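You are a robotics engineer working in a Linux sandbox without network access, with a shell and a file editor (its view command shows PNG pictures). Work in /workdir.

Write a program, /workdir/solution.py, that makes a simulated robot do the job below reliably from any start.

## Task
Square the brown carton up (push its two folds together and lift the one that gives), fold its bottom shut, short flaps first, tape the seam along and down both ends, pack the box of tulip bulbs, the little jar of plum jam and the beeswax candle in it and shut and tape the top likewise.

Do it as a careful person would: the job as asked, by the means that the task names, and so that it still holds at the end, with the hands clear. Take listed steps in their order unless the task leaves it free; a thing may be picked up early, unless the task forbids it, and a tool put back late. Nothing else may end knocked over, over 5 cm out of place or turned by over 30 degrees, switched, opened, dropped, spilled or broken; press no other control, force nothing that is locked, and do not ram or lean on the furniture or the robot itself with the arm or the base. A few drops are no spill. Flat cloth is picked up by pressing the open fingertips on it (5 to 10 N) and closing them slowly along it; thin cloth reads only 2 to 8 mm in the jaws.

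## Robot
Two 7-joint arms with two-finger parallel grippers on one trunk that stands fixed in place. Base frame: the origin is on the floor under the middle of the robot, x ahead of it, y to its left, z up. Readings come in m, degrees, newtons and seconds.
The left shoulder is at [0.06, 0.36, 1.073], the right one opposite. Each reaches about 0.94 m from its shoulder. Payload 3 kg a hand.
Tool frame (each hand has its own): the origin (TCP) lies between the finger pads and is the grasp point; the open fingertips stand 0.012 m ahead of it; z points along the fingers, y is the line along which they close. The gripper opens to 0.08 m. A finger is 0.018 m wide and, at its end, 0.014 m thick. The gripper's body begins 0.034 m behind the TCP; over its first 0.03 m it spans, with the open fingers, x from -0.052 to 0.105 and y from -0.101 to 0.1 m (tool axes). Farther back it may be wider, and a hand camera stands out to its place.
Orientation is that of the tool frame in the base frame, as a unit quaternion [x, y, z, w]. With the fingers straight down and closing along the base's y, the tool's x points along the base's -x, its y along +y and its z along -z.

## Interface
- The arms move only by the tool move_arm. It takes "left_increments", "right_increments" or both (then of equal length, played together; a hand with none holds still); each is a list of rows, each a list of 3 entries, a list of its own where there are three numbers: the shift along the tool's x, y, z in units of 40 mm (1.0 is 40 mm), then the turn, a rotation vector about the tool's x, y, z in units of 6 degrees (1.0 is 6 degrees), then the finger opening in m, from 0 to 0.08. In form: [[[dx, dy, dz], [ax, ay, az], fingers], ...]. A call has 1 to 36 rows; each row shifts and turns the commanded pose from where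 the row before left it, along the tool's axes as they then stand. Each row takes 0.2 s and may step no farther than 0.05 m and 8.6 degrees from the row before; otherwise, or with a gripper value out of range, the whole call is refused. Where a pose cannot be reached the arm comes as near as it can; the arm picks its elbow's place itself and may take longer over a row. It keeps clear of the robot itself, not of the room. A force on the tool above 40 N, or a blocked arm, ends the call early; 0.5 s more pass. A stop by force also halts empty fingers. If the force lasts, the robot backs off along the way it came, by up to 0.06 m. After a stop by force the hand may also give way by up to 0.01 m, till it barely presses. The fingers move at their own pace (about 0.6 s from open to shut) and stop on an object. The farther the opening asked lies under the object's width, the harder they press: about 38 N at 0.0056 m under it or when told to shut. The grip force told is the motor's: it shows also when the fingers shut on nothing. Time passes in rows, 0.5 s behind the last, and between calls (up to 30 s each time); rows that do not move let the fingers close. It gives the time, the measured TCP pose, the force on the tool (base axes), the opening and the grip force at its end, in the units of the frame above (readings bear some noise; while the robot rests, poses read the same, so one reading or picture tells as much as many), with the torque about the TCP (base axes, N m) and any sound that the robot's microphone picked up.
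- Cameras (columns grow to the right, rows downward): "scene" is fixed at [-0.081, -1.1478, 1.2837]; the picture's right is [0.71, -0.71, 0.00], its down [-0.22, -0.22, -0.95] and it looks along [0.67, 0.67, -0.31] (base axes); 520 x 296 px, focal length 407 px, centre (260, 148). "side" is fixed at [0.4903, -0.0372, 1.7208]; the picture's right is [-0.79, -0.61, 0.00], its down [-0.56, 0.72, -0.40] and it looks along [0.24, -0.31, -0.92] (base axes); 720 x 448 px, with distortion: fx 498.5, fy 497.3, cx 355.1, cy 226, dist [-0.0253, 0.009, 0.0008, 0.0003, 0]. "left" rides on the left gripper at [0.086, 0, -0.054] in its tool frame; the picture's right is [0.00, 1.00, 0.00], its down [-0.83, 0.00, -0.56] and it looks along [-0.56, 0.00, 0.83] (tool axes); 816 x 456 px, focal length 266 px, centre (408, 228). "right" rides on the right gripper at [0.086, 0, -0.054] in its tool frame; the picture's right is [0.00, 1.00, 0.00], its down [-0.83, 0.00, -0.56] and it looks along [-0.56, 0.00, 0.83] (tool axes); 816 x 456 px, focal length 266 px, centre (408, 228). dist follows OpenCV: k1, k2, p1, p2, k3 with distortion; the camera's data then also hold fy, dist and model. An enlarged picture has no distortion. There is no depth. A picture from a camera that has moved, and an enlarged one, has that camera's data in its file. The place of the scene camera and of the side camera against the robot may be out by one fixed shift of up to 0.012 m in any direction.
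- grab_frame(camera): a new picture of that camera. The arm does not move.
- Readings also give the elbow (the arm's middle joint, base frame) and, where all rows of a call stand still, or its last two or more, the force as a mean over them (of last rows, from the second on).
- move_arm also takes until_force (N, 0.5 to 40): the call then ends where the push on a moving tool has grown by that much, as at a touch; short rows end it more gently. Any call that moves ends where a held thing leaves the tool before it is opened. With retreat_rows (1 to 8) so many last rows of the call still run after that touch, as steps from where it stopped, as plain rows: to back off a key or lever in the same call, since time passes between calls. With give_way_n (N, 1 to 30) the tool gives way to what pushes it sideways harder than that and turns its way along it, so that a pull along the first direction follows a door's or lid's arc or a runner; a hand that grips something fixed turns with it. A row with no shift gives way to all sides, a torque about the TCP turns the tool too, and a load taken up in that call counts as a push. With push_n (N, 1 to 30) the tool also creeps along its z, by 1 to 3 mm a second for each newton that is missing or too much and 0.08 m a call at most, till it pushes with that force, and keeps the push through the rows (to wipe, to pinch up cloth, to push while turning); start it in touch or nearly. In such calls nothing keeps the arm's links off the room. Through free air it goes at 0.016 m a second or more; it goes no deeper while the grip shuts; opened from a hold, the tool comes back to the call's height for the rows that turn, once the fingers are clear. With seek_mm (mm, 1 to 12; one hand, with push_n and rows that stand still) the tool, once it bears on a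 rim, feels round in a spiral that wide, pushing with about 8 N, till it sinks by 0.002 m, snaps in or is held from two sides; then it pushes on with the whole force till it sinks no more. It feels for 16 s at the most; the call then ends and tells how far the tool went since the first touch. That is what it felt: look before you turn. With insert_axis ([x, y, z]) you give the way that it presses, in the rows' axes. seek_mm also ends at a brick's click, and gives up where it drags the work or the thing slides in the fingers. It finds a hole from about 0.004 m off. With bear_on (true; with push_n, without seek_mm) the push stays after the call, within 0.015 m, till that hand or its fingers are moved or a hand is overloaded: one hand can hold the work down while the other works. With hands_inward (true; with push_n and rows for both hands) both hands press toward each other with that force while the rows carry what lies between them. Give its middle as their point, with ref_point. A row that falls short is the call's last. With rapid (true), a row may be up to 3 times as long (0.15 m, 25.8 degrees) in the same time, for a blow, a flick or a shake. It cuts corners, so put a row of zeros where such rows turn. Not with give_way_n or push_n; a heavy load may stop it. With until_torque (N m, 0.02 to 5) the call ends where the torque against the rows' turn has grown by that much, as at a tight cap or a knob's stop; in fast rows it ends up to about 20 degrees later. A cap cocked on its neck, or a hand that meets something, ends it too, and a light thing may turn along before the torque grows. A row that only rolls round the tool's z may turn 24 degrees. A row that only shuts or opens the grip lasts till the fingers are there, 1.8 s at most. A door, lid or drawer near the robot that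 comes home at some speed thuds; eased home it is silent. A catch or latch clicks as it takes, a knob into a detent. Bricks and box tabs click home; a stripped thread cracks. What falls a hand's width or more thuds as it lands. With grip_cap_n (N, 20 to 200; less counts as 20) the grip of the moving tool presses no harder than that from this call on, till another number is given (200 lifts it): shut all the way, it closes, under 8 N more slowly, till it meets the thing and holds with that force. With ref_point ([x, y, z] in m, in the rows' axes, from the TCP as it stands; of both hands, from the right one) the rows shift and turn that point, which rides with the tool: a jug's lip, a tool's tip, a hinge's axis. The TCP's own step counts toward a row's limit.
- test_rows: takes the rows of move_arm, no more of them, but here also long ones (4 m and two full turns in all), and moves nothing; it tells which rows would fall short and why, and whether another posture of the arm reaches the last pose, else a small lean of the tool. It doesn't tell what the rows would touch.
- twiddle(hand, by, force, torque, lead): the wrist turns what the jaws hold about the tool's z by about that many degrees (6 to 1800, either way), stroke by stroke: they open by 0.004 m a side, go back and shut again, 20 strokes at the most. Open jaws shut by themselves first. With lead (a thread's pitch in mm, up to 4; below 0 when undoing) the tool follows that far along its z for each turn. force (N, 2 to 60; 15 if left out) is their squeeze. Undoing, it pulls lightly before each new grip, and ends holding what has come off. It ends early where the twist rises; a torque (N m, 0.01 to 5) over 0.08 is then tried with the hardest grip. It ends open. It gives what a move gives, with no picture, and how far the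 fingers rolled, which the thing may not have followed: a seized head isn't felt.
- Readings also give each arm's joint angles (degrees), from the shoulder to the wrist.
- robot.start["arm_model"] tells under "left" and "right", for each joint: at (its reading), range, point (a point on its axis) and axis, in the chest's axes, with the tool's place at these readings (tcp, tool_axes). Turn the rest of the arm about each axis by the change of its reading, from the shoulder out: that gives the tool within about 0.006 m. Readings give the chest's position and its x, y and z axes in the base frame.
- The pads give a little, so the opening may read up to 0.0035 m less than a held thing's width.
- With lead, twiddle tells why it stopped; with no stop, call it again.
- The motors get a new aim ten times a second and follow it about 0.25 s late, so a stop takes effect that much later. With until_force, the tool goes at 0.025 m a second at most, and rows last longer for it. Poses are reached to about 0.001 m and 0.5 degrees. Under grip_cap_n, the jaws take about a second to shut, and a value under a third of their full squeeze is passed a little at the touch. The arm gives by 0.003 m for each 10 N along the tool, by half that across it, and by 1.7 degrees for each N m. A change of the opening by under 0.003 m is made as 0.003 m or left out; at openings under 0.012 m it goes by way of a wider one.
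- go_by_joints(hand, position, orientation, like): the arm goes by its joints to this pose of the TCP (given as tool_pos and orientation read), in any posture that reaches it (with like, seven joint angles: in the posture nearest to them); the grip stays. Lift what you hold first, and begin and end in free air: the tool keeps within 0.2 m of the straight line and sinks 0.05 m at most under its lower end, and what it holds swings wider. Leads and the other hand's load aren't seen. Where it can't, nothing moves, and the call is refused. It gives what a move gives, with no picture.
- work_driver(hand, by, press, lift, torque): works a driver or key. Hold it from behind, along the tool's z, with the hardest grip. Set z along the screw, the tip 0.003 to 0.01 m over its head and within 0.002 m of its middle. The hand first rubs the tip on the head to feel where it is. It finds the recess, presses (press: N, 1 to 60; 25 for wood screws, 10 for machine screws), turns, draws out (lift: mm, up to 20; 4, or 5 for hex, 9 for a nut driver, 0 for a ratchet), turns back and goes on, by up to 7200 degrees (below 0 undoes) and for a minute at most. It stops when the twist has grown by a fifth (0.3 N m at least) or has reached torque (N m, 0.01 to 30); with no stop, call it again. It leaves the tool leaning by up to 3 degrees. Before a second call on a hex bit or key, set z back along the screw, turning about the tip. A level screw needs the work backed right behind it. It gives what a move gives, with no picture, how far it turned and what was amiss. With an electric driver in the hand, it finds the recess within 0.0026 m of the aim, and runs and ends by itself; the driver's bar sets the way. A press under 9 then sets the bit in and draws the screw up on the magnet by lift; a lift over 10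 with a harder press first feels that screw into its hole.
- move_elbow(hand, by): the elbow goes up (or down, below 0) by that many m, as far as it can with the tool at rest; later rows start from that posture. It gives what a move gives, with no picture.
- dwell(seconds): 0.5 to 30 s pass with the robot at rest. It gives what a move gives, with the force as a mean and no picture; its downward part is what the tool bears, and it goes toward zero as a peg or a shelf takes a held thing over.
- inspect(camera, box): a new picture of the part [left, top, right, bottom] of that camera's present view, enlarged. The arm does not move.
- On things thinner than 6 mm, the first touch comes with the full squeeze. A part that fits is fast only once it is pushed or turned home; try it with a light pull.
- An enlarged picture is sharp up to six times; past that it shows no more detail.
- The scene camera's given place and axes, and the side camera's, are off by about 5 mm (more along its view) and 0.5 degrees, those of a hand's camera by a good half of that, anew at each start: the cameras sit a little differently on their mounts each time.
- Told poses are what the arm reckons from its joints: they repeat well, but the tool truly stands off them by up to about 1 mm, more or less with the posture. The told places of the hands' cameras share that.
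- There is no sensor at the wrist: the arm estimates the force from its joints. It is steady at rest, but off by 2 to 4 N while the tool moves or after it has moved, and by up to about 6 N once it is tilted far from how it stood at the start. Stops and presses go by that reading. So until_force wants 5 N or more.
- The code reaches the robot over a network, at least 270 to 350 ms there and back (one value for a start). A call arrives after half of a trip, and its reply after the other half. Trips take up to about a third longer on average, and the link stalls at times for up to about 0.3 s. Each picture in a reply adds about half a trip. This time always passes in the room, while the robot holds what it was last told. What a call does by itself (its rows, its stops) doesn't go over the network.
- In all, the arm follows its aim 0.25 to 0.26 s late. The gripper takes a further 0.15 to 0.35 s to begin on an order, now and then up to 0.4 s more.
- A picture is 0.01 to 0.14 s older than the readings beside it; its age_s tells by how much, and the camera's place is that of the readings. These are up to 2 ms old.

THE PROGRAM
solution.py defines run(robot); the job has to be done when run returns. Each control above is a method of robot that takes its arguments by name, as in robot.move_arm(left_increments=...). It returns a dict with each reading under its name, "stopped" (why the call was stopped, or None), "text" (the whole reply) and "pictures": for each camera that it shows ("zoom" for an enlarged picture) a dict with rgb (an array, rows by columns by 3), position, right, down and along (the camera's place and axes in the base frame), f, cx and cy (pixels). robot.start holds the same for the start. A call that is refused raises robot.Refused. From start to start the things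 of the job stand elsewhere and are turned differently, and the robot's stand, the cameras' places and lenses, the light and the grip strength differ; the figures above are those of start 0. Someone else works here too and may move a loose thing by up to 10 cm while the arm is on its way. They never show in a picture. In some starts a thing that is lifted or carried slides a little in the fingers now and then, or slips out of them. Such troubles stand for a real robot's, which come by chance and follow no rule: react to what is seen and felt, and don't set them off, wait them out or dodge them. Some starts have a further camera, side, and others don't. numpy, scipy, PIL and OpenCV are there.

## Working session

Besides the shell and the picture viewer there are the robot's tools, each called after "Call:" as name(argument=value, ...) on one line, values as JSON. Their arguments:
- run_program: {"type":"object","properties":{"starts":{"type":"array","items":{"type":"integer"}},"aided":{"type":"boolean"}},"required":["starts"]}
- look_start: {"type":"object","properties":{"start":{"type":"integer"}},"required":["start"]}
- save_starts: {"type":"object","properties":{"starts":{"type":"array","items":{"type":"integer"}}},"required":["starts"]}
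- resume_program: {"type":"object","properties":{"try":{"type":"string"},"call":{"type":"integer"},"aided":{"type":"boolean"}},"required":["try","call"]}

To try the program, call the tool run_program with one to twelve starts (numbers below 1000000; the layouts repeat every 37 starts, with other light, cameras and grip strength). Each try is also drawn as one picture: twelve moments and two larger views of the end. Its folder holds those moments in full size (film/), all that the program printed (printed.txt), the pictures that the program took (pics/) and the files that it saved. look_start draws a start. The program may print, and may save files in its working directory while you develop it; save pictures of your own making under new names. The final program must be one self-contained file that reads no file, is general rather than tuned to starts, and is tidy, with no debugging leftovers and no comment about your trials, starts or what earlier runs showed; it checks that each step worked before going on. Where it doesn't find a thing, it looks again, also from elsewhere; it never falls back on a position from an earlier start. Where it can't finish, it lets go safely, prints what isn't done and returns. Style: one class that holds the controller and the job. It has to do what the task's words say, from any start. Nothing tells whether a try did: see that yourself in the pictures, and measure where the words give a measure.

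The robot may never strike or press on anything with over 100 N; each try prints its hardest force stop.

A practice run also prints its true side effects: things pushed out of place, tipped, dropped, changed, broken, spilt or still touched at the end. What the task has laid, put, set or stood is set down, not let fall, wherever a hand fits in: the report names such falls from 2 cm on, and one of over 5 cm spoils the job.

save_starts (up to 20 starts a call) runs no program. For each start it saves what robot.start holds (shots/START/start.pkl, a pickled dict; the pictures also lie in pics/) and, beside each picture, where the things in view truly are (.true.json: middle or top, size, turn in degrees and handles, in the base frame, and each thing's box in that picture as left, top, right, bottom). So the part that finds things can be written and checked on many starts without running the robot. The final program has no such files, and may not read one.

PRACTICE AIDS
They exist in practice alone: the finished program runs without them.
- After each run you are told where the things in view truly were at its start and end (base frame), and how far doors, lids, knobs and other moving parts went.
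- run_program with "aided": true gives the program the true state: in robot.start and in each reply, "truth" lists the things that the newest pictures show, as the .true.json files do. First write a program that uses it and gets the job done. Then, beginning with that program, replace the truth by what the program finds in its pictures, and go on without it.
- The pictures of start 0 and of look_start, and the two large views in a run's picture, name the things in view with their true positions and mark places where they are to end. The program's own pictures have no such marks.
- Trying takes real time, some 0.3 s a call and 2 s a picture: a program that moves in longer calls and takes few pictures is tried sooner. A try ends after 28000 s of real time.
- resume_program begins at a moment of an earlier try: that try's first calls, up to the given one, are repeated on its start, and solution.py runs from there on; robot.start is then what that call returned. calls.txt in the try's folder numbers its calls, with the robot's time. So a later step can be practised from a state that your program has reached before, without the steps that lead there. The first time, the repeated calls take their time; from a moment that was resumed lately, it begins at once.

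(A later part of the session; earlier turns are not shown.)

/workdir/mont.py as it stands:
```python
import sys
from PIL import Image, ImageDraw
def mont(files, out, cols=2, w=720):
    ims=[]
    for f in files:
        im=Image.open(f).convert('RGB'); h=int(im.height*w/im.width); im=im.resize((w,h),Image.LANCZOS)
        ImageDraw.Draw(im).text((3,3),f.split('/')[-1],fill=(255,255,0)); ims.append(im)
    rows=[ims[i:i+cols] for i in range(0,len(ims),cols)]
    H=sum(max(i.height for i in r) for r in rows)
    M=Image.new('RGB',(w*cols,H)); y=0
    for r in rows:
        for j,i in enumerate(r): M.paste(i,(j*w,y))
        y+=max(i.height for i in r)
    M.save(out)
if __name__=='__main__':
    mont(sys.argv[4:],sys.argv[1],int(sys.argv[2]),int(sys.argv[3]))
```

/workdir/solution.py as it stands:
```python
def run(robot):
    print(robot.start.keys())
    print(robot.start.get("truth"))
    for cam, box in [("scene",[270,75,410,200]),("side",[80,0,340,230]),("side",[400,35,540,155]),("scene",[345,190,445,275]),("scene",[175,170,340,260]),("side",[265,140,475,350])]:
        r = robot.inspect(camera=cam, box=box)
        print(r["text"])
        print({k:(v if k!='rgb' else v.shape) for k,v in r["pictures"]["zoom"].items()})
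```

View /workdir/tmp/m.png

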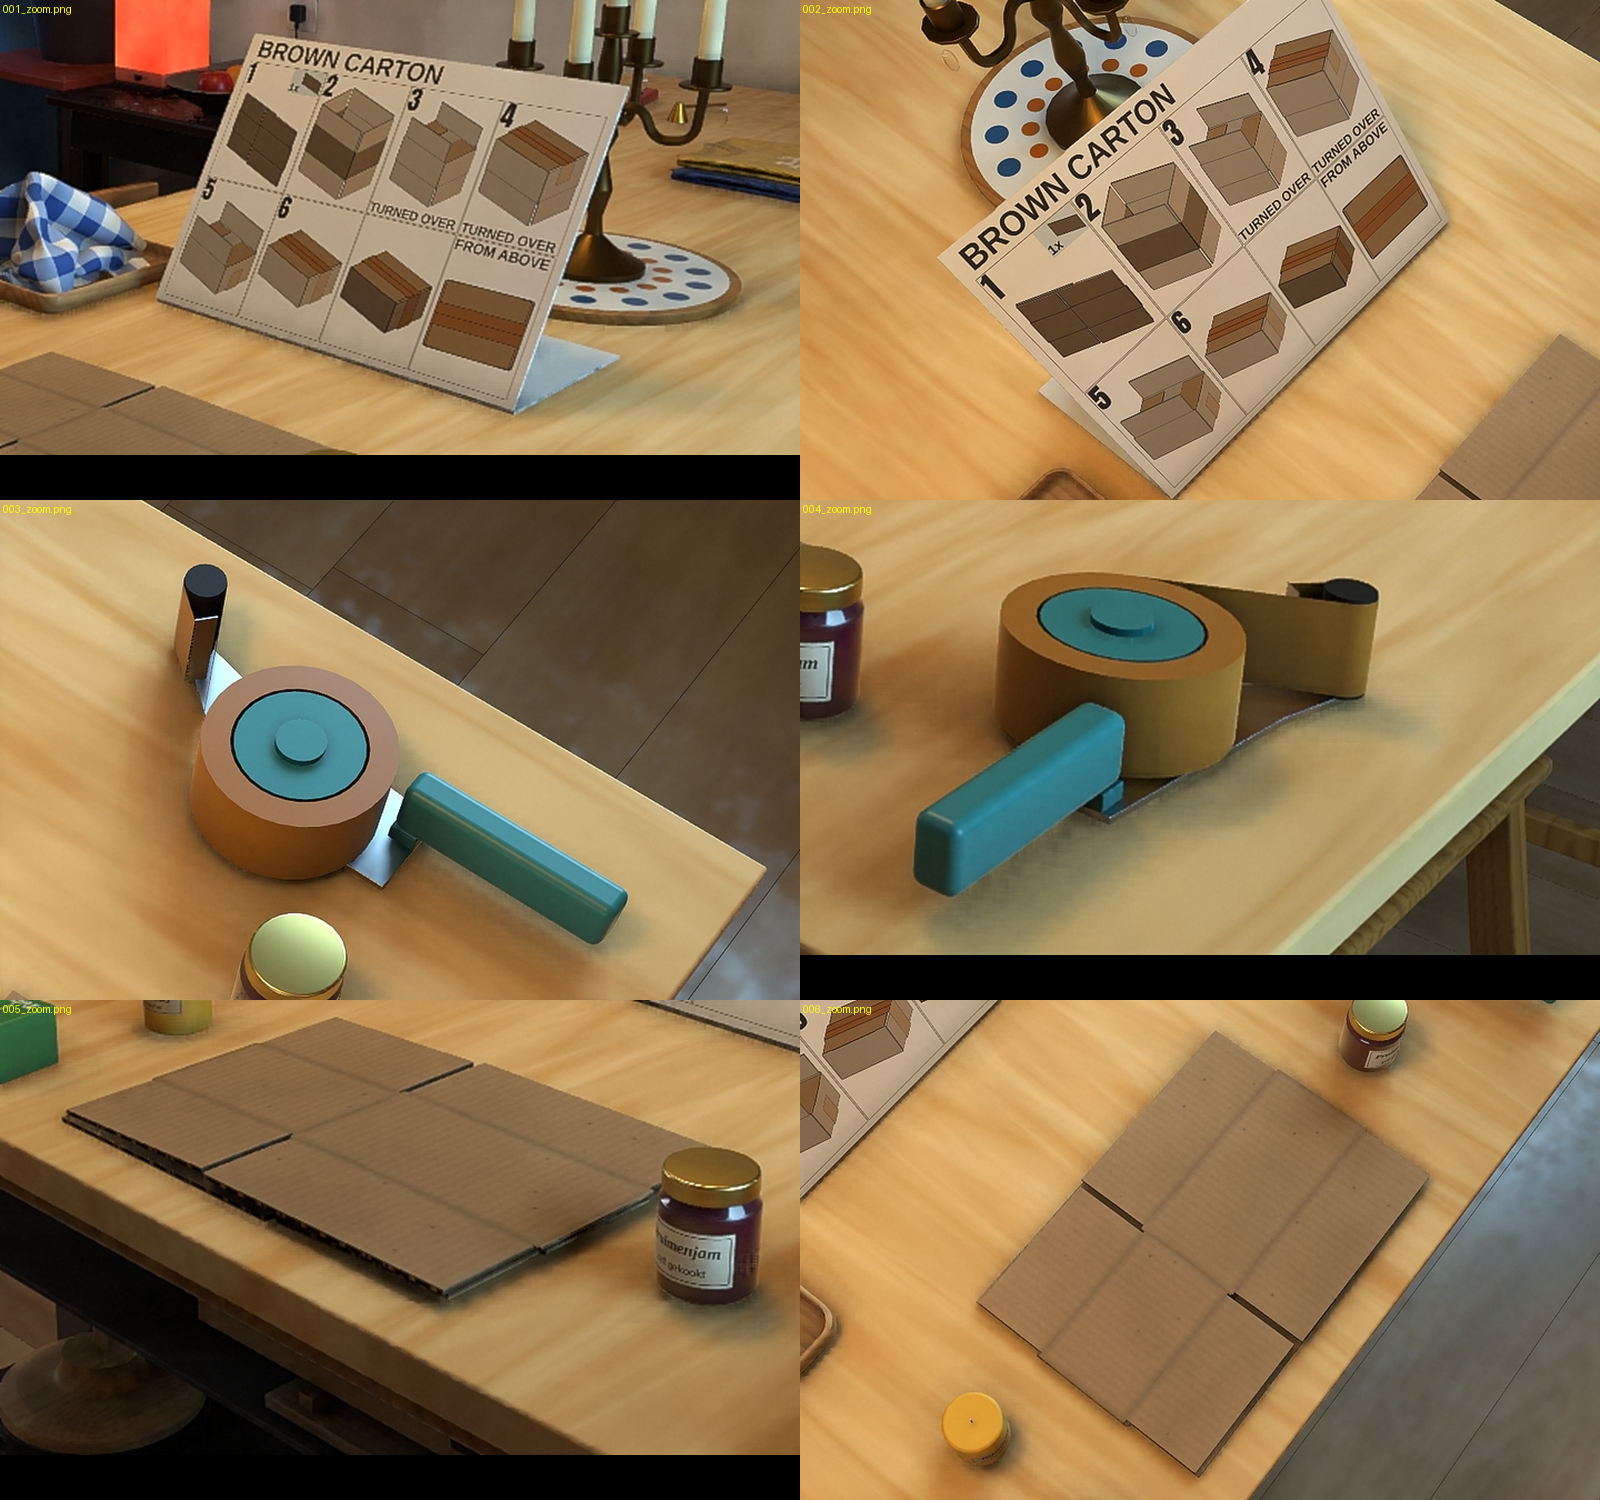

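```bash
cd /workdir; cat > lib0.py <<'EOF'
import numpy as np, json
from scipy.spatial.transform import Rotation as Rot
np.set_printoptions(precision=4, suppress=True, linewidth=160)
A = np.array
def unit(v):
    v = np.asarray(v, float); return v / np.linalg.norm(v)
def rot(axis, deg):
    if isinstance(axis, str): axis = np.eye(3)["xyz".index(axis)]
    return Rot.from_rotvec(unit(axis) * np.radians(deg)).as_matrix()
def frame(z, x):
    z = unit(z); x = np.asarray(x, float); x = unit(x - z * (x @ z))
    return np.column_stack([x, np.cross(z, x), z])
DOWN = frame([0, 0, -1], [-1, 0, 0])
def cam_pose(eye, at, up):
    """tool pose that puts the hand camera at eye, looking at `at`; picture's up near `up`."""
    al = unit(A(at) - A(eye)); dn = -A(up, float); dn = unit(dn - al * (dn @ al)); rt = np.cross(dn, al)
    Cw = np.column_stack([rt, dn, al])
    Ct = np.column_stack([[0, 1, 0], unit([-0.8276, 0, -0.5612]), unit([-0.5612, 0, 0.8276])])
    R = Cw @ Ct.T
    return A(eye) - R @ A([0.086, 0, -0.054]), R

class Bot:
    def __init__(s, robot):
        s.robot = robot; s.r = robot.start; s.cmd = {}; s.g = {}; s.truth = robot.start.get("truth"); s.n = 0
        for h in ("left", "right"):
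            s.cmd[h] = s.pose(h); s.g[h] = 0.08 if s.r[h + "_finger_gap"] > 0.07 else (0.0 if s.r[h + "_gripper_force"] > 1 or s.r[h + "_finger_gap"] < 0.002 else s.r[h + "_finger_gap"])
    def pose(s, h):
        return A(s.r[h + "_tool_pos"], float), Rot.from_quat(s.r[h + "_orientation"]).as_matrix()
    def force(s, h): return A(s.r[h + "_wrist_force"], float)
    def take(s, r):
        s.n += 1
        if "left_tool_pos" in r: s.r = r
        if r.get("truth"): s.truth = r["truth"]
        return r
    def T(s, name):
        tr = s.truth["things"] if isinstance(s.truth, dict) else s.truth
        for t in tr:
            if t["name"] == name: return t
    def angles(s):
        tr = s.truth["things"] if isinstance(s.truth, dict) else s.truth
        out = []
        for t in tr or []:
            if "now" in t: out.append("%s=%.0f" % (t["name"].replace("brown carton ", "").replace(" flap", "").replace(" ", "_"), t["now"]))
            elif t["name"] in ("brown carton", "teal tape gun"): out.append("%s %s yaw %s tilt %s;" % (t["name"], t["centre"], t["yaw"], t["tilt"]))
        return " ".join(out)
    def sync(s, *hs):
        for h in hs or ("left", "right"): s.cmd[h] = s.pose(h)
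    def steps(s, a, b, v, w):
        return max(np.linalg.norm(b[0] - a[0]) / v, np.degrees(Rot.from_matrix(a[1].T @ b[1]).magnitude()) / w)
    def interp(s, a, b, n):
        rv = Rot.from_matrix(a[1].T @ b[1]).as_rotvec()
        return [(a[0] + (b[0] - a[0]) * k / n, a[1] @ Rot.from_rotvec(rv * k / n).as_matrix(), b[2]) for k in range(1, n + 1)]
    def rows(s, start, pts):
        p, R = start; out = []
        for q, Q, g in pts:
            out.append([(R.T @ (q - p) / 0.04).tolist(), (np.degrees(Rot.from_matrix(R.T @ Q).as_rotvec()) / 6).tolist(), float(g)])
            p, R = q, Q
        return out
    def move(s, left=None, right=None, v=0.04, w=8.0, hold=0, tag="", **kw):
        """left/right: waypoint or list of waypoints (pos, R[, grip]); None keeps."""
        W = {}
        for h, ws in (("left", left), ("right", right)):
            if ws is None: continue
            if isinstance(ws, tuple): ws = [ws]
            cur = (*s.cmd[h], s.g[h]); L = [cur]
            for x in ws:
                cur = (cur[0] if x[0] is None else A(x[0], float), cur[1] if x[1] is None else x[1], x[2] if len(x) > 2 else cur[2]); L.append(cur)
            W[h] = L
        m = max(len(L) for L in W.values())
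        for L in W.values(): L += [L[-1]] * (m - len(L))
        P = {h: [] for h in W}
        for i in range(1, m):
            n = max(1, int(np.ceil(max(s.steps(L[i - 1], L[i], v, w) for L in W.values()) - 1e-6)))
            for h, L in W.items(): P[h] += s.interp(L[i - 1], L[i], n)
        for h in P: P[h] += [P[h][-1]] * hold
        N = len(next(iter(P.values())))
        for i in range(0, N, 36):
            args = {h + "_increments": s.rows(s.cmd[h], P[h][i:i + 36]) for h in P}
            r = s.take(s.robot.move_arm(**args, **kw))
            for h in P:
                e = P[h][i:i + 36][-1]; s.cmd[h] = e[:2]; s.g[h] = e[2]
            s.log(tag, list(P))
            if r["stopped"]:
                s.sync(*P); break
        return r
    def log(s, tag, hs=("left", "right")):
        r = s.r; o = "#%d t%.0f %s" % (s.n, r["t"], tag)
        for h in hs:
            p, R = s.pose(h)
            o += " |%s p%s e%s/%.1f F%s T%s g%.4f" % (h[0].upper(), np.round(p, 3).tolist(), np.round((p - s.cmd[h][0]) * 1000, 1).tolist(), np.degrees(Rot.from_matrix(R.T @ s.cmd[h][1]).magnitude()), r[h + "_wrist_force"], r[h + "_torque"], r[h + "_finger_gap"])
        if r["stopped"]: o += " STOP " + str(r["stopped"])
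        ex = [l for l in r["text"].split("\n") if l and not l.startswith(("left_", "right_", "t:", "chest"))]
        if ex: o += " TXT " + " / ".join(ex)[:300]
        print(o)
    def joints(s, h, p, R, like=None):
        kw = {} if like is None else {"like": list(like)}
        r = s.take(s.robot.go_by_joints(hand=h, position=[float(x) for x in p], orientation=Rot.from_matrix(R).as_quat().tolist(), **kw))
        s.cmd[h] = (A(p, float), R); s.log("joints", [h]); return r
    def pic(s, cam):
        return s.take(s.robot.grab_frame(camera=cam))["pictures"][cam]
    def zoom(s, cam, box):
        return s.take(s.robot.inspect(camera=cam, box=[int(b) for b in box]))["pictures"]["zoom"]
    def look(s, cam, pt, rad):
        c = s.robot.start["pictures"].get(cam) or s.cams[cam]
        d = A(pt) - c["position"]; z = d @ c["along"]; u = c["cx"] + c["f"] * (d @ c["right"]) / z; vv = c["cy"] + c["f"] * (d @ c["down"]) / z; rr = c["f"] * rad / z
        H, Wd = c["rgb"].shape[:2]
        return s.zoom(cam, [max(0, u - rr), max(0, vv - rr), min(Wd, u + rr), min(H, vv + rr)])
EOF
cat > e1.py <<'EOF'
def run(robot):
    b = Bot(robot)
    r = b.move(right=cam_pose([0.70,-0.30,1.08],[0.95,-0.30,0.90],[0,0,1]), tag="card")
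    print(r["text"]); print(r.keys(), r["pictures"].keys())
    b.pic("right")
    b.zoom("right",[200,80,616,380])
    b.move(right=(A([0.62,-0.6,1.02]),DOWN))
    for eye,up in [([0.73,-0.725,1.06],[0,1,0]),]:
        pass
    b.move(right=cam_pose([0.66,-0.725,1.05],[0.73,-0.725,0.80],[-1,0,0]) if False else (A([0.78,-0.725,0.95]), rot('y',20)@DOWN), tag="gun")
    print(b.angles())
    b.pic("right")
EOF
cat lib0.py e1.py > solution.py
```

```text
(no output)
```

Call:
run_program(starts=[0], aided=true)

```text
start 0: the program ran to its end; ended at 15 s after 6 calls; force stops 0; side effects: none; picture: runs/004_start0/film.png
truly, at the start (base frame, m): brown carton middle [0.69, -0.28, 0.772], turned -90.0 degrees; box of tulip bulbs middle [0.597, -0.059, 0.791], turned 96.0 degrees; brown carton inside top [0.648, -0.28, 0.843], turned -90.0 degrees; little jar of plum jam middle [0.69, -0.595, 0.804], turned -90.0 degrees; beeswax candle middle [0.73, -0.1, 0.797], turned -90.0 degrees; brown carton back bottom flap middle [0.607, -0.42, 0.781], turned to 0.0 degrees (shut 90.0, open 0.0); brown carton right bottom flap middle [0.611, -0.45, 0.774], turned to -0.0 degrees (shut 90.0, open 0.0); brown carton left bottom flap middle [0.611, -0.25, 0.778], turned to 0.0 degrees (shut 90.0, open 0.0); brown carton front bottom flap middle [0.607, -0.28, 0.772], turned to 0.0 degrees (shut 90.0, open 0.0); brown carton left wall middle [0.69, -0.25, 0.778], turned to 2.0 degrees (shut 90.0, open 0.0); brown carton back wall middle [0.69, -0.42, 0.781], turned to 178.0 degrees (shut 90.0, open 0.0); brown carton right wall middle [0.69, -0.45, 0.774], turned to 2.0 degrees (shut 90.0, open 0.0)
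truly, at the end (base frame, m): brown carton middle [0.69, -0.28, 0.772], turned -90.0 degrees; box of tulip bulbs middle [0.597, -0.059, 0.791], turned 96.0 degrees; brown carton inside top [0.648, -0.28, 0.843], turned -90.0 degrees; little jar of plum jam middle [0.69, -0.595, 0.804], turned -90.0 degrees; beeswax candle middle [0.73, -0.1, 0.797], turned -90.0 degrees; teal tape gun middle [0.731, -0.725, 0.799], turned 0.0 degrees; brown carton right wall middle [0.69, -0.45, 0.774], turned to 2.0 degrees (shut 90.0, open 0.0); brown carton right top flap middle [0.77, -0.45, 0.774], turned to -0.0 degrees (shut 90.0, open 0.0); brown carton right bottom flap middle [0.611, -0.45, 0.774], turned to -0.0 degrees (shut 90.0, open 0.0); light swift arm middle [0.602, -0.525, 0.679], turned -90.0 degrees; brown carton back wall middle [0.69, -0.42, 0.781], turned to 178.0 degrees (shut 90.0, open 0.0); arm rest board middle [0.635, -0.525, 0.66], turned 180.0 degrees; brown carton back top flap middle [0.774, -0.42, 0.781], turned to 0.0 degrees (shut 90.0, open 0.0); brown carton back bottom flap middle [0.607, -0.42, 0.781], turned to 0.0 degrees (shut 90.0, open 0.0); brown carton left bottom flap middle [0.611, -0.25, 0.778], turned to 0.0 degrees (shut 90.0, open 0.0); brown boiled egg middle [0.6, -0.64, 0.535], turned 180.0 degrees
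truly, parts that move: brown carton back bottom flap turns from 90 (shut) to 0 (open) degrees: 0 at the start, 0 to 0 on the way, 0 at the end; brown carton right bottom flap turns from 90 (shut) to 0 (open) degrees: -0 at the start, -0 to -0 on the way, -0 at the end; brown carton left bottom flap turns from 90 (shut) to 0 (open) degrees: 0 at the start, 0 to 0 on the way, 0 at the end; brown carton front bottom flap turns from 90 (shut) to 0 (open) degrees: 0 at the start, 0 to 0 on the way, 0 at the end; brown carton left wall turns from 90 (shut) to 0 (open) degrees: 2 at the start, 2 to 2 on the way, 2 at the end; brown carton back wall turns from 90 (shut) to 0 (open) degrees: 178 at the start, 178 to 178 on the way, 178 at the end; brown carton right wall turns from 90 (shut) to 0 (open) degrees: 2 at the start, 2 to 2 on the way, 2 at the end; brown carton left top flap turns from 90 (shut) to 0 (open) degrees: 0 at the start, 0 to 0 on the way, 0 at the end
#1 t5 card |R p[0.732, -0.305, 0.995] e[-20.0, -5.3, 2.9]/9.1 F[1.5, 0.1, -0.9] T[-0.2, 0.5, 0.12] g0.0800 TXT right hand out of reach, approached as far as the arm can: row 22 (row 22: joint 5 at its end (1 is at the shoulder); short by 0.003 m and 1.0 degrees) / right joints allow a turn about the tool's z of: [130.0, -210.0]
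t: 5.1
left_tool_pos: [0.5188, 0.0174, 1.0465]
left_orientation: [0.0, 1.0, 0.0, 0.0]
left_wrist_force: [0.1, -0.4, -0.6]
left_torque: [0.16, 0.08, -0.02]
left_finger_gap: 0.08
left_gripper_force: 0.1
left_joint angles: [30.2, 5.6, 6.7, 115.3, -0.7, 59.2, 37.2]
left_elbow: [0.1521, 0.295, 1.3799]
right_tool_pos: [0.7316, -0.3053, 0.9954]
right_orientation: [0.714, -0.079, 0.695, 0.0]
right_wrist_force: [1.5, 0.1, -0.9]
right_torque: [-0.2, 0.5, 0.12]
right_finger_gap: 0.08
right_gripper_force: 0.1
right_joint angles: [-14.2, 19.3, 22.0, 125.9, -163.8, 54.7, -10.1]
right_elbow: [0.2389, -0.3731, 1.3463]
right hand out of reach, approached as far as the arm can: row 22 (row 22: joint 5 at its end (1 is at the shoulder); short by 0.003 m and 1.0 degrees)
right joints allow a turn about the tool's z of: [130.0, -210.0]
chest position: [-0.0001, -0.0002, 1.0731]
chest axes: [[1.0, -0.0001, 0.0], [0.0001, 1.0, 0.0002], [0.0, -0.0002, 1.0]]
dict_keys(['stopped', 'text', 't', 'left_tool_pos', 'left_orientation', 'left_wrist_force', 'left_torque', 'left_finger_gap', 'left_gripper_force', 'left_joint angles', 'left_elbow', 'right_tool_pos', 'right_orientation', 'right_wrist_force', 'right_torque', 'right_finger_gap', 'right_gripper_force', 'right_joint angles', 'right_elbow', 'right hand out of reach, approached as far as the arm can', "right joints allow a turn about the tool's z of", 'chest position', 'chest axes', 'truth', 'pictures']) dict_keys([])
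#4 t12  |R p[0.566, -0.589, 0.99] e[-54.0, 11.0, -29.9]/9.5 F[0.5, 0.2, -0.1] T[-0.07, 0.13, 0.16] g0.0800 TXT right joints allow a turn about the tool's z of: [140.0, -190.0]
#5 t14 gun |R p[0.699, -0.712, 0.912] e[-81.0, 13.3, -37.6]/9.5 F[0.7, 0.4, 0.3] T[-0.09, 0.12, 0.18] g0.0800 TXT right hand out of reach, approached as far as the arm can: row 6 (row 6: the arm is stretched; short by 0.018 m and 2.0 degrees) / right joints allow a turn about the tool's z of: [140.0, -190.0]
brown carton [0.69, -0.28, 0.772] yaw -90.0 tilt 0; teal tape gun [0.731, -0.725, 0.799] yaw 0.0 tilt 0; right_wall=2 right_bottom=-0 back_wall=178 back_top=0 back_bottom=0 left_bottom=0
```

```bash
cd /workdir; ls runs/004_start0/pics; python3 mont.py tmp/m.png 1 1000 runs/004_start0/pics/00[23]*.png
```

```text
000_left.json
000_left.png
000_right.json
000_right.png
000_scene.json
000_scene.png
000_side.json
000_side.png
003_right.json
003_right.png
004_zoom.json
004_zoom.png
008_right.json
008_right.png
```

View /workdir/tmp/m.png

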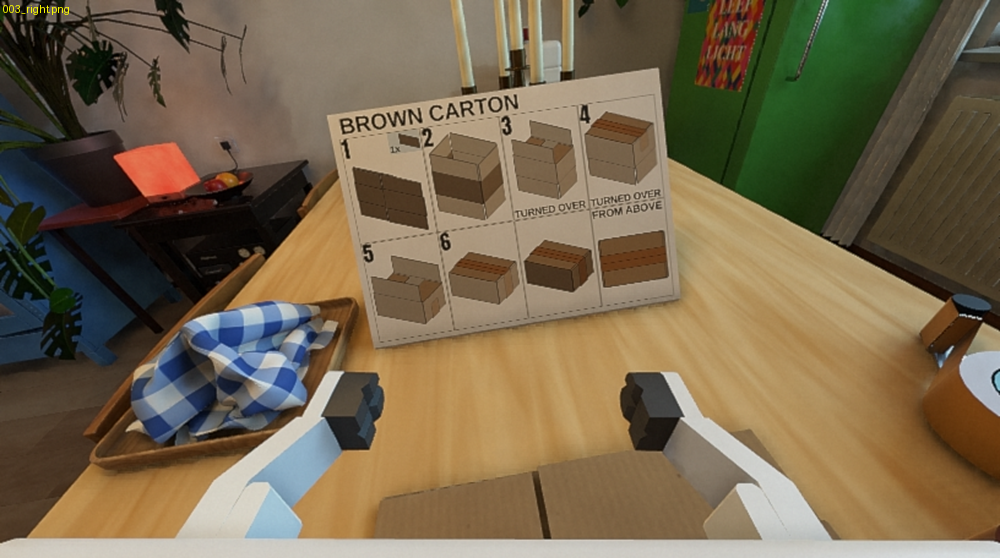

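```bash
cd /workdir; python3 - <<'EOF'
from PIL import Image
im=Image.open('runs/004_start0/pics/004_zoom.png'); print(im.size)
im.crop((150,0,680,330)).resize((1325,825),Image.LANCZOS).save('tmp/m.png')
EOF
```

```text
(816, 456)
```

View /workdir/tmp/m.png

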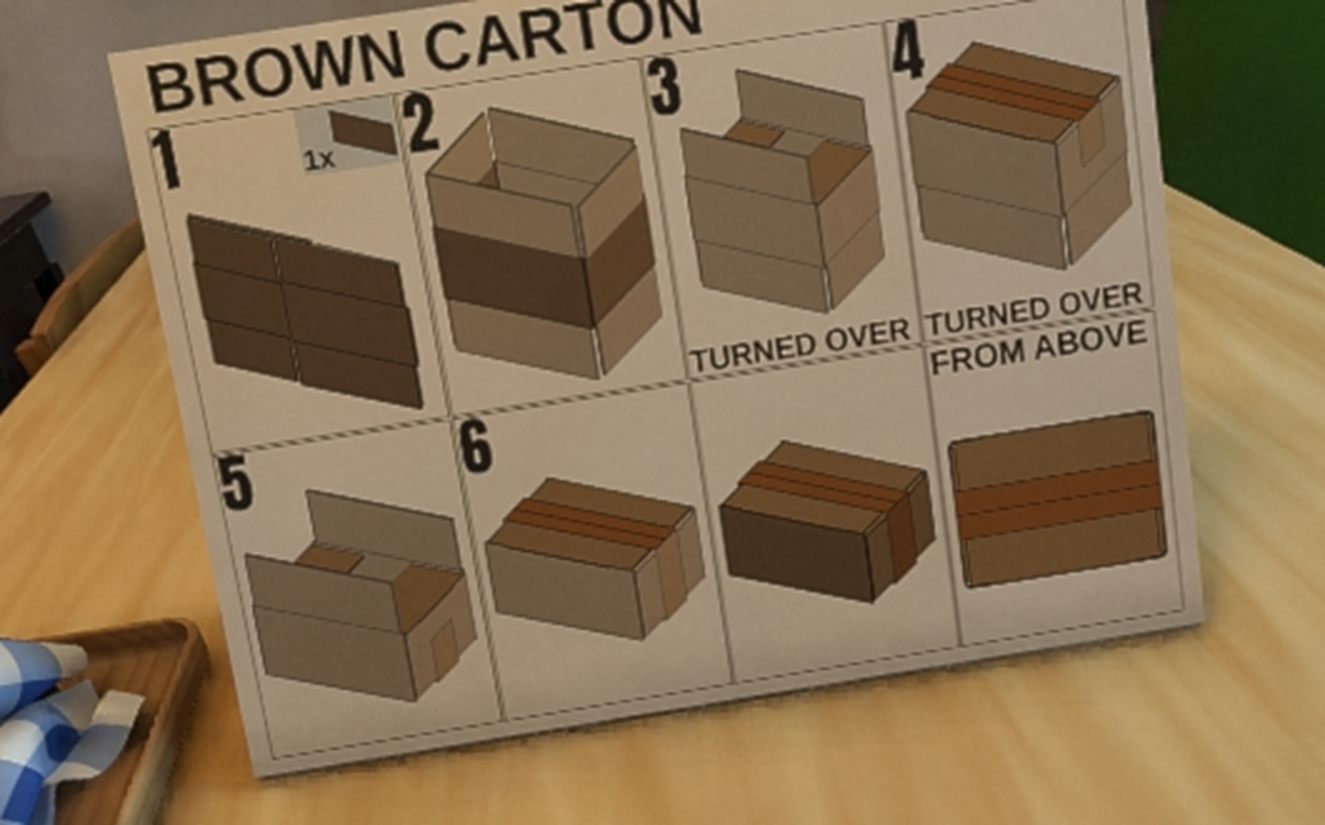

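View /workdir/runs/004_start0/pics/008_right.png

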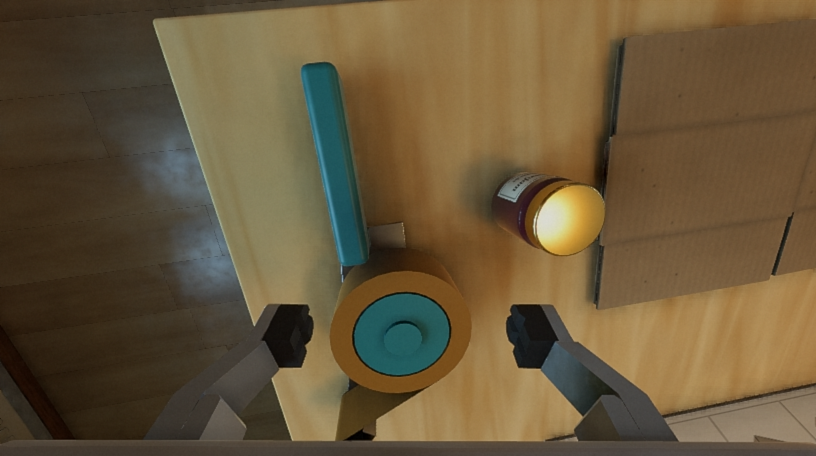

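```bash
cd /workdir; cat > kin.py <<'EOF'
import numpy as np, pickle
from scipy.spatial.transform import Rotation as Rot
from lib0 import *
class Kin:
    def __init__(s, model, chest):
        s.at=np.radians(model['at']); s.rng=np.radians(model['range']); s.pt=A(model['point'])+chest; s.ax=A([unit(a) for a in model['axis']])
        s.tcp=A(model['tcp'])+chest; s.R0=Rot.from_matrix(A(model['tool_axes']).T).as_matrix()
        s.K=[A([[0,-a[2],a[1]],[a[2],0,-a[0]],[-a[1],a[0],0]]) for a in s.ax]; s.K2=[k@k for k in s.K]
    def fk(s,q):
        R=np.eye(3); t=np.zeros(3); P=np.zeros((7,3)); X=np.zeros((7,3))
        for i in range(7):
            P[i]=R@s.pt[i]+t; X[i]=R@s.ax[i]
            d=q[i]-s.at[i]; Ri=np.eye(3)+np.sin(d)*s.K[i]+(1-np.cos(d))*s.K2[i]
            t=t+R@(s.pt[i]-Ri@s.pt[i]); R=R@Ri
        return R@s.tcp+t, R@s.R0, P, X
    def ik(s,p,R,q0,it=60,center=0.0,margin=0.0):
        q=A(q0,float).copy(); lo=s.rng[:,0]+margin; hi=s.rng[:,1]-margin
        for k in range(it):
            pp,RR,P,X=s.fk(q); e=np.r_[p-pp,0.3*Rot.from_matrix(R@RR.T).as_rotvec()]
            if np.linalg.norm(e)<1e-4 and (center==0 or k>it//2): break
            J=np.vstack([np.cross(X,pp-P).T,0.3*X.T])
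            free=np.ones(7,bool)
            for _ in range(3):
                Jf=J*free; Ji=Jf.T@np.linalg.inv(Jf@Jf.T+1e-4*np.eye(6)); dq=Ji@e
                if center and k<it//2:
                    u=(q-s.rng.mean(1))/(s.rng[:,1]-s.rng[:,0])*2; dq+=(np.eye(7)-Ji@Jf)@(-center*u**5*free)
                bad=((q>=hi-1e-6)&(dq>0)|(q<=lo+1e-6)&(dq<0))&free
                if not bad.any(): break
                free&=~bad
            m=np.abs(dq).max()
            if m>0.3: dq*=0.3/m
            q=np.clip(q+dq,lo,hi)
        pp,RR,P,X=s.fk(q); e=np.r_[p-pp,0.3*Rot.from_matrix(R@RR.T).as_rotvec()]
        return q,np.linalg.norm(e)
    def margin(s,q): return np.degrees(np.minimum(q-s.rng[:,0],s.rng[:,1]-q))
    def solutions(s,p,R,n=30,seed=0):
        rs=np.random.RandomState(seed); out=[]
        for i in range(n):
            q,e=s.ik(p,R,rs.uniform(s.rng[:,0],s.rng[:,1])*0.8,80,center=1.0)
            if e<1e-3 and not any(np.abs(q-o).max()<0.35 for o in out): out.append(q)
        return out
S0=pickle.load(open('/workdir/shots/0/start.pkl','rb'))
KIN={h:Kin(S0['arm_model'][h],A(S0['chest position'])) for h in ('left','right')}
if __name__=='__main__':
    k=KIN['right']
    p,R,P,X=k.fk(np.radians([-14.2, 19.3, 22.0, 125.9, -163.8, 54.7, -10.1])); print(p,Rot.from_matrix(R).as_quat(),P[3])
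    for h in KIN:
        p,R,P,X=KIN[h].fk(np.zeros(7)); print(h,p,R,P,X,sep='\n')
EOF
python3 kin.py
cat > e1.py <<'EOF'
def run(robot):
    b = Bot(robot)
    b.move(right=(A([0.55,-0.70,1.0]),DOWN))
    b.move(right=(A([0.78,-0.725,0.93]),rot('y',-10)@DOWN))
    c=b.pic("right"); b.cams={"right":c}
    def lk(pt,rad):
        b.robot.start["pictures"]["right"]=b.pic("right"); b.look("right",pt,rad)
    lk([0.85,-0.75,0.81],0.05)
    b.move(right=(A([0.78,-0.60,0.90]),rot('z',-50)@rot('y',-10)@DOWN))
    lk([0.85,-0.75,0.81],0.05)
    b.move(right=(A([0.80,-0.62,0.86]),rot('z',-80)@rot('y',-25)@DOWN))
    lk([0.85,-0.75,0.80],0.05)
EOF
cat lib0.py e1.py > solution.py
```

```text
[ 0.7316 -0.3048  0.9953] [ 0.7144 -0.0792  0.6953  0.0003] [ 0.2387 -0.3733  1.3461]
left
[-0.0283  0.3601  1.9801]
[[ 1.      0.      0.    ]
 [-0.      1.      0.0001]
 [-0.     -0.0001  1.    ]]
[[ 0.0599  0.3601  1.0731]
 [ 0.0599  0.3601  1.0731]
 [ 0.0598  0.3601  1.3891]
 [ 0.1423  0.3601  1.3891]
 [ 0.0598  0.3602  1.7731]
 [ 0.0598  0.3602  1.7731]
 [-0.0282  0.3601  1.8801]]
[[ 0.      0.     -1.    ]
 [-0.      1.      0.    ]
 [ 0.0001 -0.     -1.    ]
 [ 0.0001  1.     -0.    ]
 [ 0.0001 -0.0001 -1.    ]
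 [-0.      1.     -0.    ]
 [-0.     -0.0001 -1.    ]]
right
[-0.028  -0.3599  1.9802]
[[ 1.     -0.0003  0.0001]
 [ 0.0003  1.      0.    ]
 [-0.0001 -0.      1.    ]]
[[ 0.0599 -0.3599  1.0731]
 [ 0.0599 -0.3599  1.0731]
 [ 0.0599 -0.3599  1.3891]
 [ 0.1424 -0.3599  1.3891]
 [ 0.0599 -0.3599  1.7732]
 [ 0.0599 -0.3599  1.7732]
 [-0.028  -0.3599  1.8802]]
[[ 0.      0.      1.    ]
 [-0.0001  1.      0.    ]
 [ 0.0001  0.0001  1.    ]
 [-0.0001  1.     -0.    ]
 [ 0.0001  0.      1.    ]
 [-0.0002  1.     -0.0001]
 [ 0.0001  0.      1.    ]]
```

Call:
run_program(starts=[0])

```text
start 0: the program ran to its end; ended at 12 s after 11 calls; force stops 0; side effects: none; picture: runs/005_start0/film.png
truly, at the start (base frame, m): brown carton middle [0.69, -0.28, 0.772], turned -90.0 degrees; box of tulip bulbs middle [0.597, -0.059, 0.791], turned 96.0 degrees; brown carton inside top [0.648, -0.28, 0.843], turned -90.0 degrees; little jar of plum jam middle [0.69, -0.595, 0.804], turned -90.0 degrees; beeswax candle middle [0.73, -0.1, 0.797], turned -90.0 degrees; brown carton back bottom flap middle [0.607, -0.42, 0.781], turned to 0.0 degrees (shut 90.0, open 0.0); brown carton right bottom flap middle [0.611, -0.45, 0.774], turned to -0.0 degrees (shut 90.0, open 0.0); brown carton left bottom flap middle [0.611, -0.25, 0.778], turned to 0.0 degrees (shut 90.0, open 0.0); brown carton front bottom flap middle [0.607, -0.28, 0.772], turned to 0.0 degrees (shut 90.0, open 0.0); brown carton left wall middle [0.69, -0.25, 0.778], turned to 2.0 degrees (shut 90.0, open 0.0); brown carton back wall middle [0.69, -0.42, 0.781], turned to 178.0 degrees (shut 90.0, open 0.0); brown carton right wall middle [0.69, -0.45, 0.774], turned to 2.0 degrees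 (shut 90.0, open 0.0)
truly, at the end (base frame, m): brown carton middle [0.69, -0.28, 0.772], turned -90.0 degrees; box of tulip bulbs middle [0.597, -0.059, 0.791], turned 96.0 degrees; brown carton inside top [0.648, -0.28, 0.843], turned -90.0 degrees; little jar of plum jam middle [0.69, -0.595, 0.804], turned -90.0 degrees; beeswax candle middle [0.73, -0.1, 0.797], turned -90.0 degrees; teal tape gun middle [0.731, -0.725, 0.799], turned 0.0 degrees; brown carton back top flap middle [0.774, -0.42, 0.781], turned to 0.0 degrees (shut 90.0, open 0.0); brown carton right wall middle [0.69, -0.45, 0.774], turned to 2.0 degrees (shut 90.0, open 0.0); brown carton back wall middle [0.69, -0.42, 0.781], turned to 178.0 degrees (shut 90.0, open 0.0); brown carton right bottom flap middle [0.611, -0.45, 0.774], turned to -0.0 degrees (shut 90.0, open 0.0); arm rest board middle [0.635, -0.525, 0.66], turned 180.0 degrees; light swift arm middle [0.602, -0.525, 0.679], turned -90.0 degrees; brown carton back bottom flap middle [0.607, -0.42, 0.781], turned to 0.0 degrees (shut 90.0, open 0.0); brown carton front top flap middle [0.774, -0.28, 0.772], turned to 0.0 degrees (shut 90.0, open 0.0); crockery board middle [0.705, -0.64, 0.51], turned 180.0 degrees; brown carton left top flap middle [0.77, -0.25, 0.778], turned to 0.0 degrees (shut 90.0, open 0.0)
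truly, parts that move: brown carton back bottom flap turns from 90 (shut) to 0 (open) degrees: 0 at the start, 0 to 0 on the way, 0 at the end; brown carton right bottom flap turns from 90 (shut) to 0 (open) degrees: -0 at the start, -0 to -0 on the way, -0 at the end; brown carton left bottom flap turns from 90 (shut) to 0 (open) degrees: 0 at the start, 0 to 0 on the way, 0 at the end; brown carton front bottom flap turns from 90 (shut) to 0 (open) degrees: 0 at the start, 0 to 0 on the way, 0 at the end; brown carton left wall turns from 90 (shut) to 0 (open) degrees: 2 at the start, 2 to 2 on the way, 2 at the end; brown carton back wall turns from 90 (shut) to 0 (open) degrees: 178 at the start, 178 to 178 on the way, 178 at the end; brown carton right wall turns from 90 (shut) to 0 (open) degrees: 2 at the start, 2 to 2 on the way, 2 at the end; brown carton back top flap turns from 90 (shut) to 0 (open) degrees: 0 at the start, 0 to 0 on the way, 0 at the end
#1 t2  |R p[0.55, -0.701, 1.0] e[0.1, -0.9, -0.2]/0.3 F[-0.1, 0.5, 0.2] T[-0.15, -0.03, 0.06] g0.0800 TXT right joints allow a turn about the tool's z of: [160.0, -170.0]
#2 t5  |R p[0.781, -0.725, 0.931] e[1.1, -0.4, 0.8]/0.5 F[-0.7, -0.6, -0.6] T[0.02, -0.04, 0.13] g0.0800 TXT right joints allow a turn about the tool's z of: [160.0, -190.0]
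#6 t8  |R p[0.78, -0.601, 0.9] e[-0.4, -0.6, -0.3]/0.2 F[0.5, -2.6, 0.1] T[0.24, 0.1, 0.18] g0.0800 TXT right joints allow a turn about the tool's z of: [100.0, -260.0]
#9 t11  |R p[0.8, -0.62, 0.86] e[0.3, -0.3, -0.1]/0.2 F[0.3, 0.0, 1.8] T[-0.03, 0.15, 0.23] g0.0800 TXT right joints allow a turn about the tool's z of: [60.0, -300.0]
```

```bash
cd /workdir; ls runs/005_start0/pics | grep png; python3 mont.py tmp/m.png 2 760 $(ls runs/005_start0/pics/*.png | grep -v 000_ | tail -6)
```

```text
000_left.png
000_right.png
000_scene.png
000_side.png
003_right.png
004_right.png
006_zoom.png
008_right.png
009_zoom.png
012_right.png
013_zoom.png
```

View /workdir/tmp/m.png

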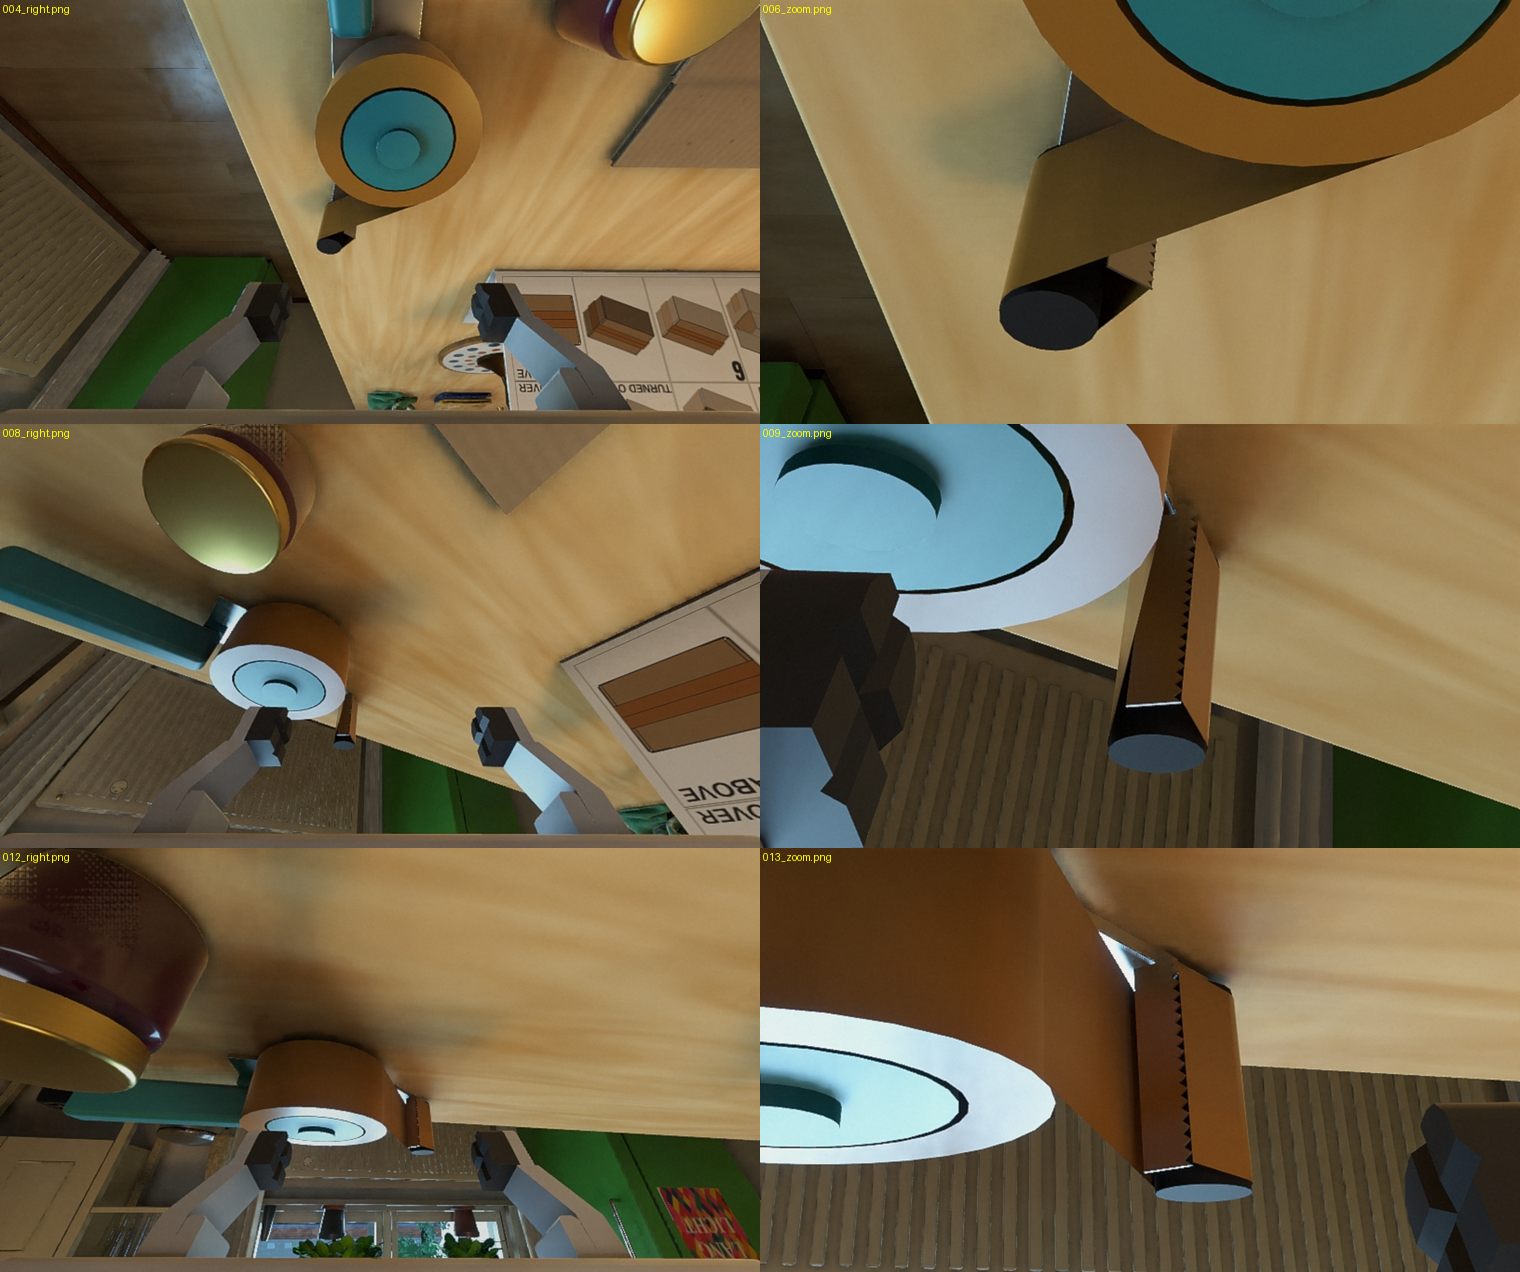

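```bash
cd /workdir; cat > viz.py <<'EOF'
import numpy as np, json, cv2
from PIL import Image
A=np.array
def load(f):
    c=json.load(open(f.replace('.png','.json'))); c={k:(A(v) if isinstance(v,list) else v) for k,v in c.items()}
    c['rgb']=A(Image.open(f).convert('RGB')); return c
def proj(c,P):
    d=np.asarray(P,float)-c['position']; z=d@c['along']; x=d@c['right']/z; y=d@c['down']/z
    if 'dist' in c:
        k1,k2,p1,p2,k3=c['dist']; r2=x*x+y*y; k=1+k1*r2+k2*r2*r2+k3*r2**3
        x,y=x*k+2*p1*x*y+p2*(r2+2*x*x), y*k+p1*(r2+2*y*y)+2*p2*x*y
    return np.stack([c['cx']+c['f']*x, c['cy']+c.get('fy',c['f'])*y],-1)
def ray(c,u,v):
    d=c['along']+c['right']*(u-c['cx'])/c['f']+c['down']*(v-c['cy'])/c.get('fy',c['f']); return d/np.linalg.norm(d)
def back(c,u,v,z):
    d=ray(c,u,v); return c['position']+d*(z-c['position'][2])/d[2]
def plane(c,o,ex,ey,ur,vr,res,grid=0.01):
    us=np.arange(ur[0],ur[1],res); vs=np.arange(vr[1],vr[0],-res); U,V=np.meshgrid(us,vs)
    uv=proj(c,A(o)+U[...,None]*A(ex)+V[...,None]*A(ey)).astype(np.float32)-0.5
    im=cv2.remap(c['rgb'],uv[...,0],uv[...,1],cv2.INTER_CUBIC)
    if grid:
        ov=im.copy()
        for g in np.arange(np.ceil(ur[0]/grid),ur[1]/grid):
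            x=int(round((g*grid-ur[0])/res)); cv2.line(ov,(x,0),(x,len(vs)),(255,255,255),1); cv2.putText(im,'%g'%round(g*grid*1000),(x+1,10),0,0.33,(0,0,255)); cv2.putText(ov,'%g'%round(g*grid*1000),(x+1,10),0,0.33,(0,0,255))
        for g in np.arange(np.ceil(vr[0]/grid),vr[1]/grid):
            y=int(round((vr[1]-g*grid)/res)); cv2.line(ov,(0,y),(len(us),y),(255,255,255),1); cv2.putText(im,'%g'%round(g*grid*1000),(0,y-1),0,0.33,(0,0,255)); cv2.putText(ov,'%g'%round(g*grid*1000),(0,y-1),0,0.33,(0,0,255))
        im=cv2.addWeighted(im,0.7,ov,0.3,0)
    return im
def top(c,z,xr,yr,res,grid=0.01): return plane(c,[0,0,z],[1,0,0],[0,1,0],xr,yr,res,grid)
def tri(obs):
    M=np.zeros((3,3)); b=np.zeros(3)
    for c,u,v in obs:
        d=ray(c,u,v); Q=np.eye(3)-np.outer(d,d); M+=Q; b+=Q@c['position']
    p=np.linalg.solve(M,b); return p,[np.round(proj(c,p)-[u,v],1) for c,u,v in obs]
EOF
python3 - <<'EOF'
from viz import *
d='runs/005_start0/pics/'
a,b,c=load(d+'006_zoom.png'),load(d+'009_zoom.png'),load(d+'013_zoom.png')
k=816/760
print('roller top',tri([(a,(1049-760)*k,320*k),(b,(1157-760)*k,(753-424)*k),(c,(1203-760)*k,(1192-848)*k)]))
print('blade tip',tri([(a,(1151-760)*k,288*k),(b,(1181-760)*k,(703-424)*k),(c,(1192-760)*k,(1166-848)*k)]))
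print('blade root',tri([(a,(1108-760)*k,265*k),(b,(1126-760)*k,(706-424)*k),(c,(1145-760)*k,(1172-848)*k)]))
i1=top(load(d+'004_right.png'),0.825,(0.66,0.90),(-0.80,-0.65),0.0003)
i2=top(load('runs/004_start0/pics/008_right.png'),0.815,(0.56,0.80),(-0.80,-0.65),0.0003)
Image.fromarray(np.hstack([i2,i1])).save('tmp/m.png')
EOF
```

```text
roller top (array([ 0.87118883, -0.77240851,  0.8243248 ]), [array([ 0.7, -0.8]), array([-2.1,  1.1]), array([ 1.9, -0.5])])
blade tip (array([ 0.86029324, -0.74717196,  0.82354828]), [array([0.9, 0.1]), array([-3. ,  0.8]), array([ 2.2, -1.1])])
blade root (array([ 0.85193231, -0.75650218,  0.82350954]), [array([ 0.4, -0.9]), array([-1.4,  0.8]), array([ 1.4, -0.2])])
```

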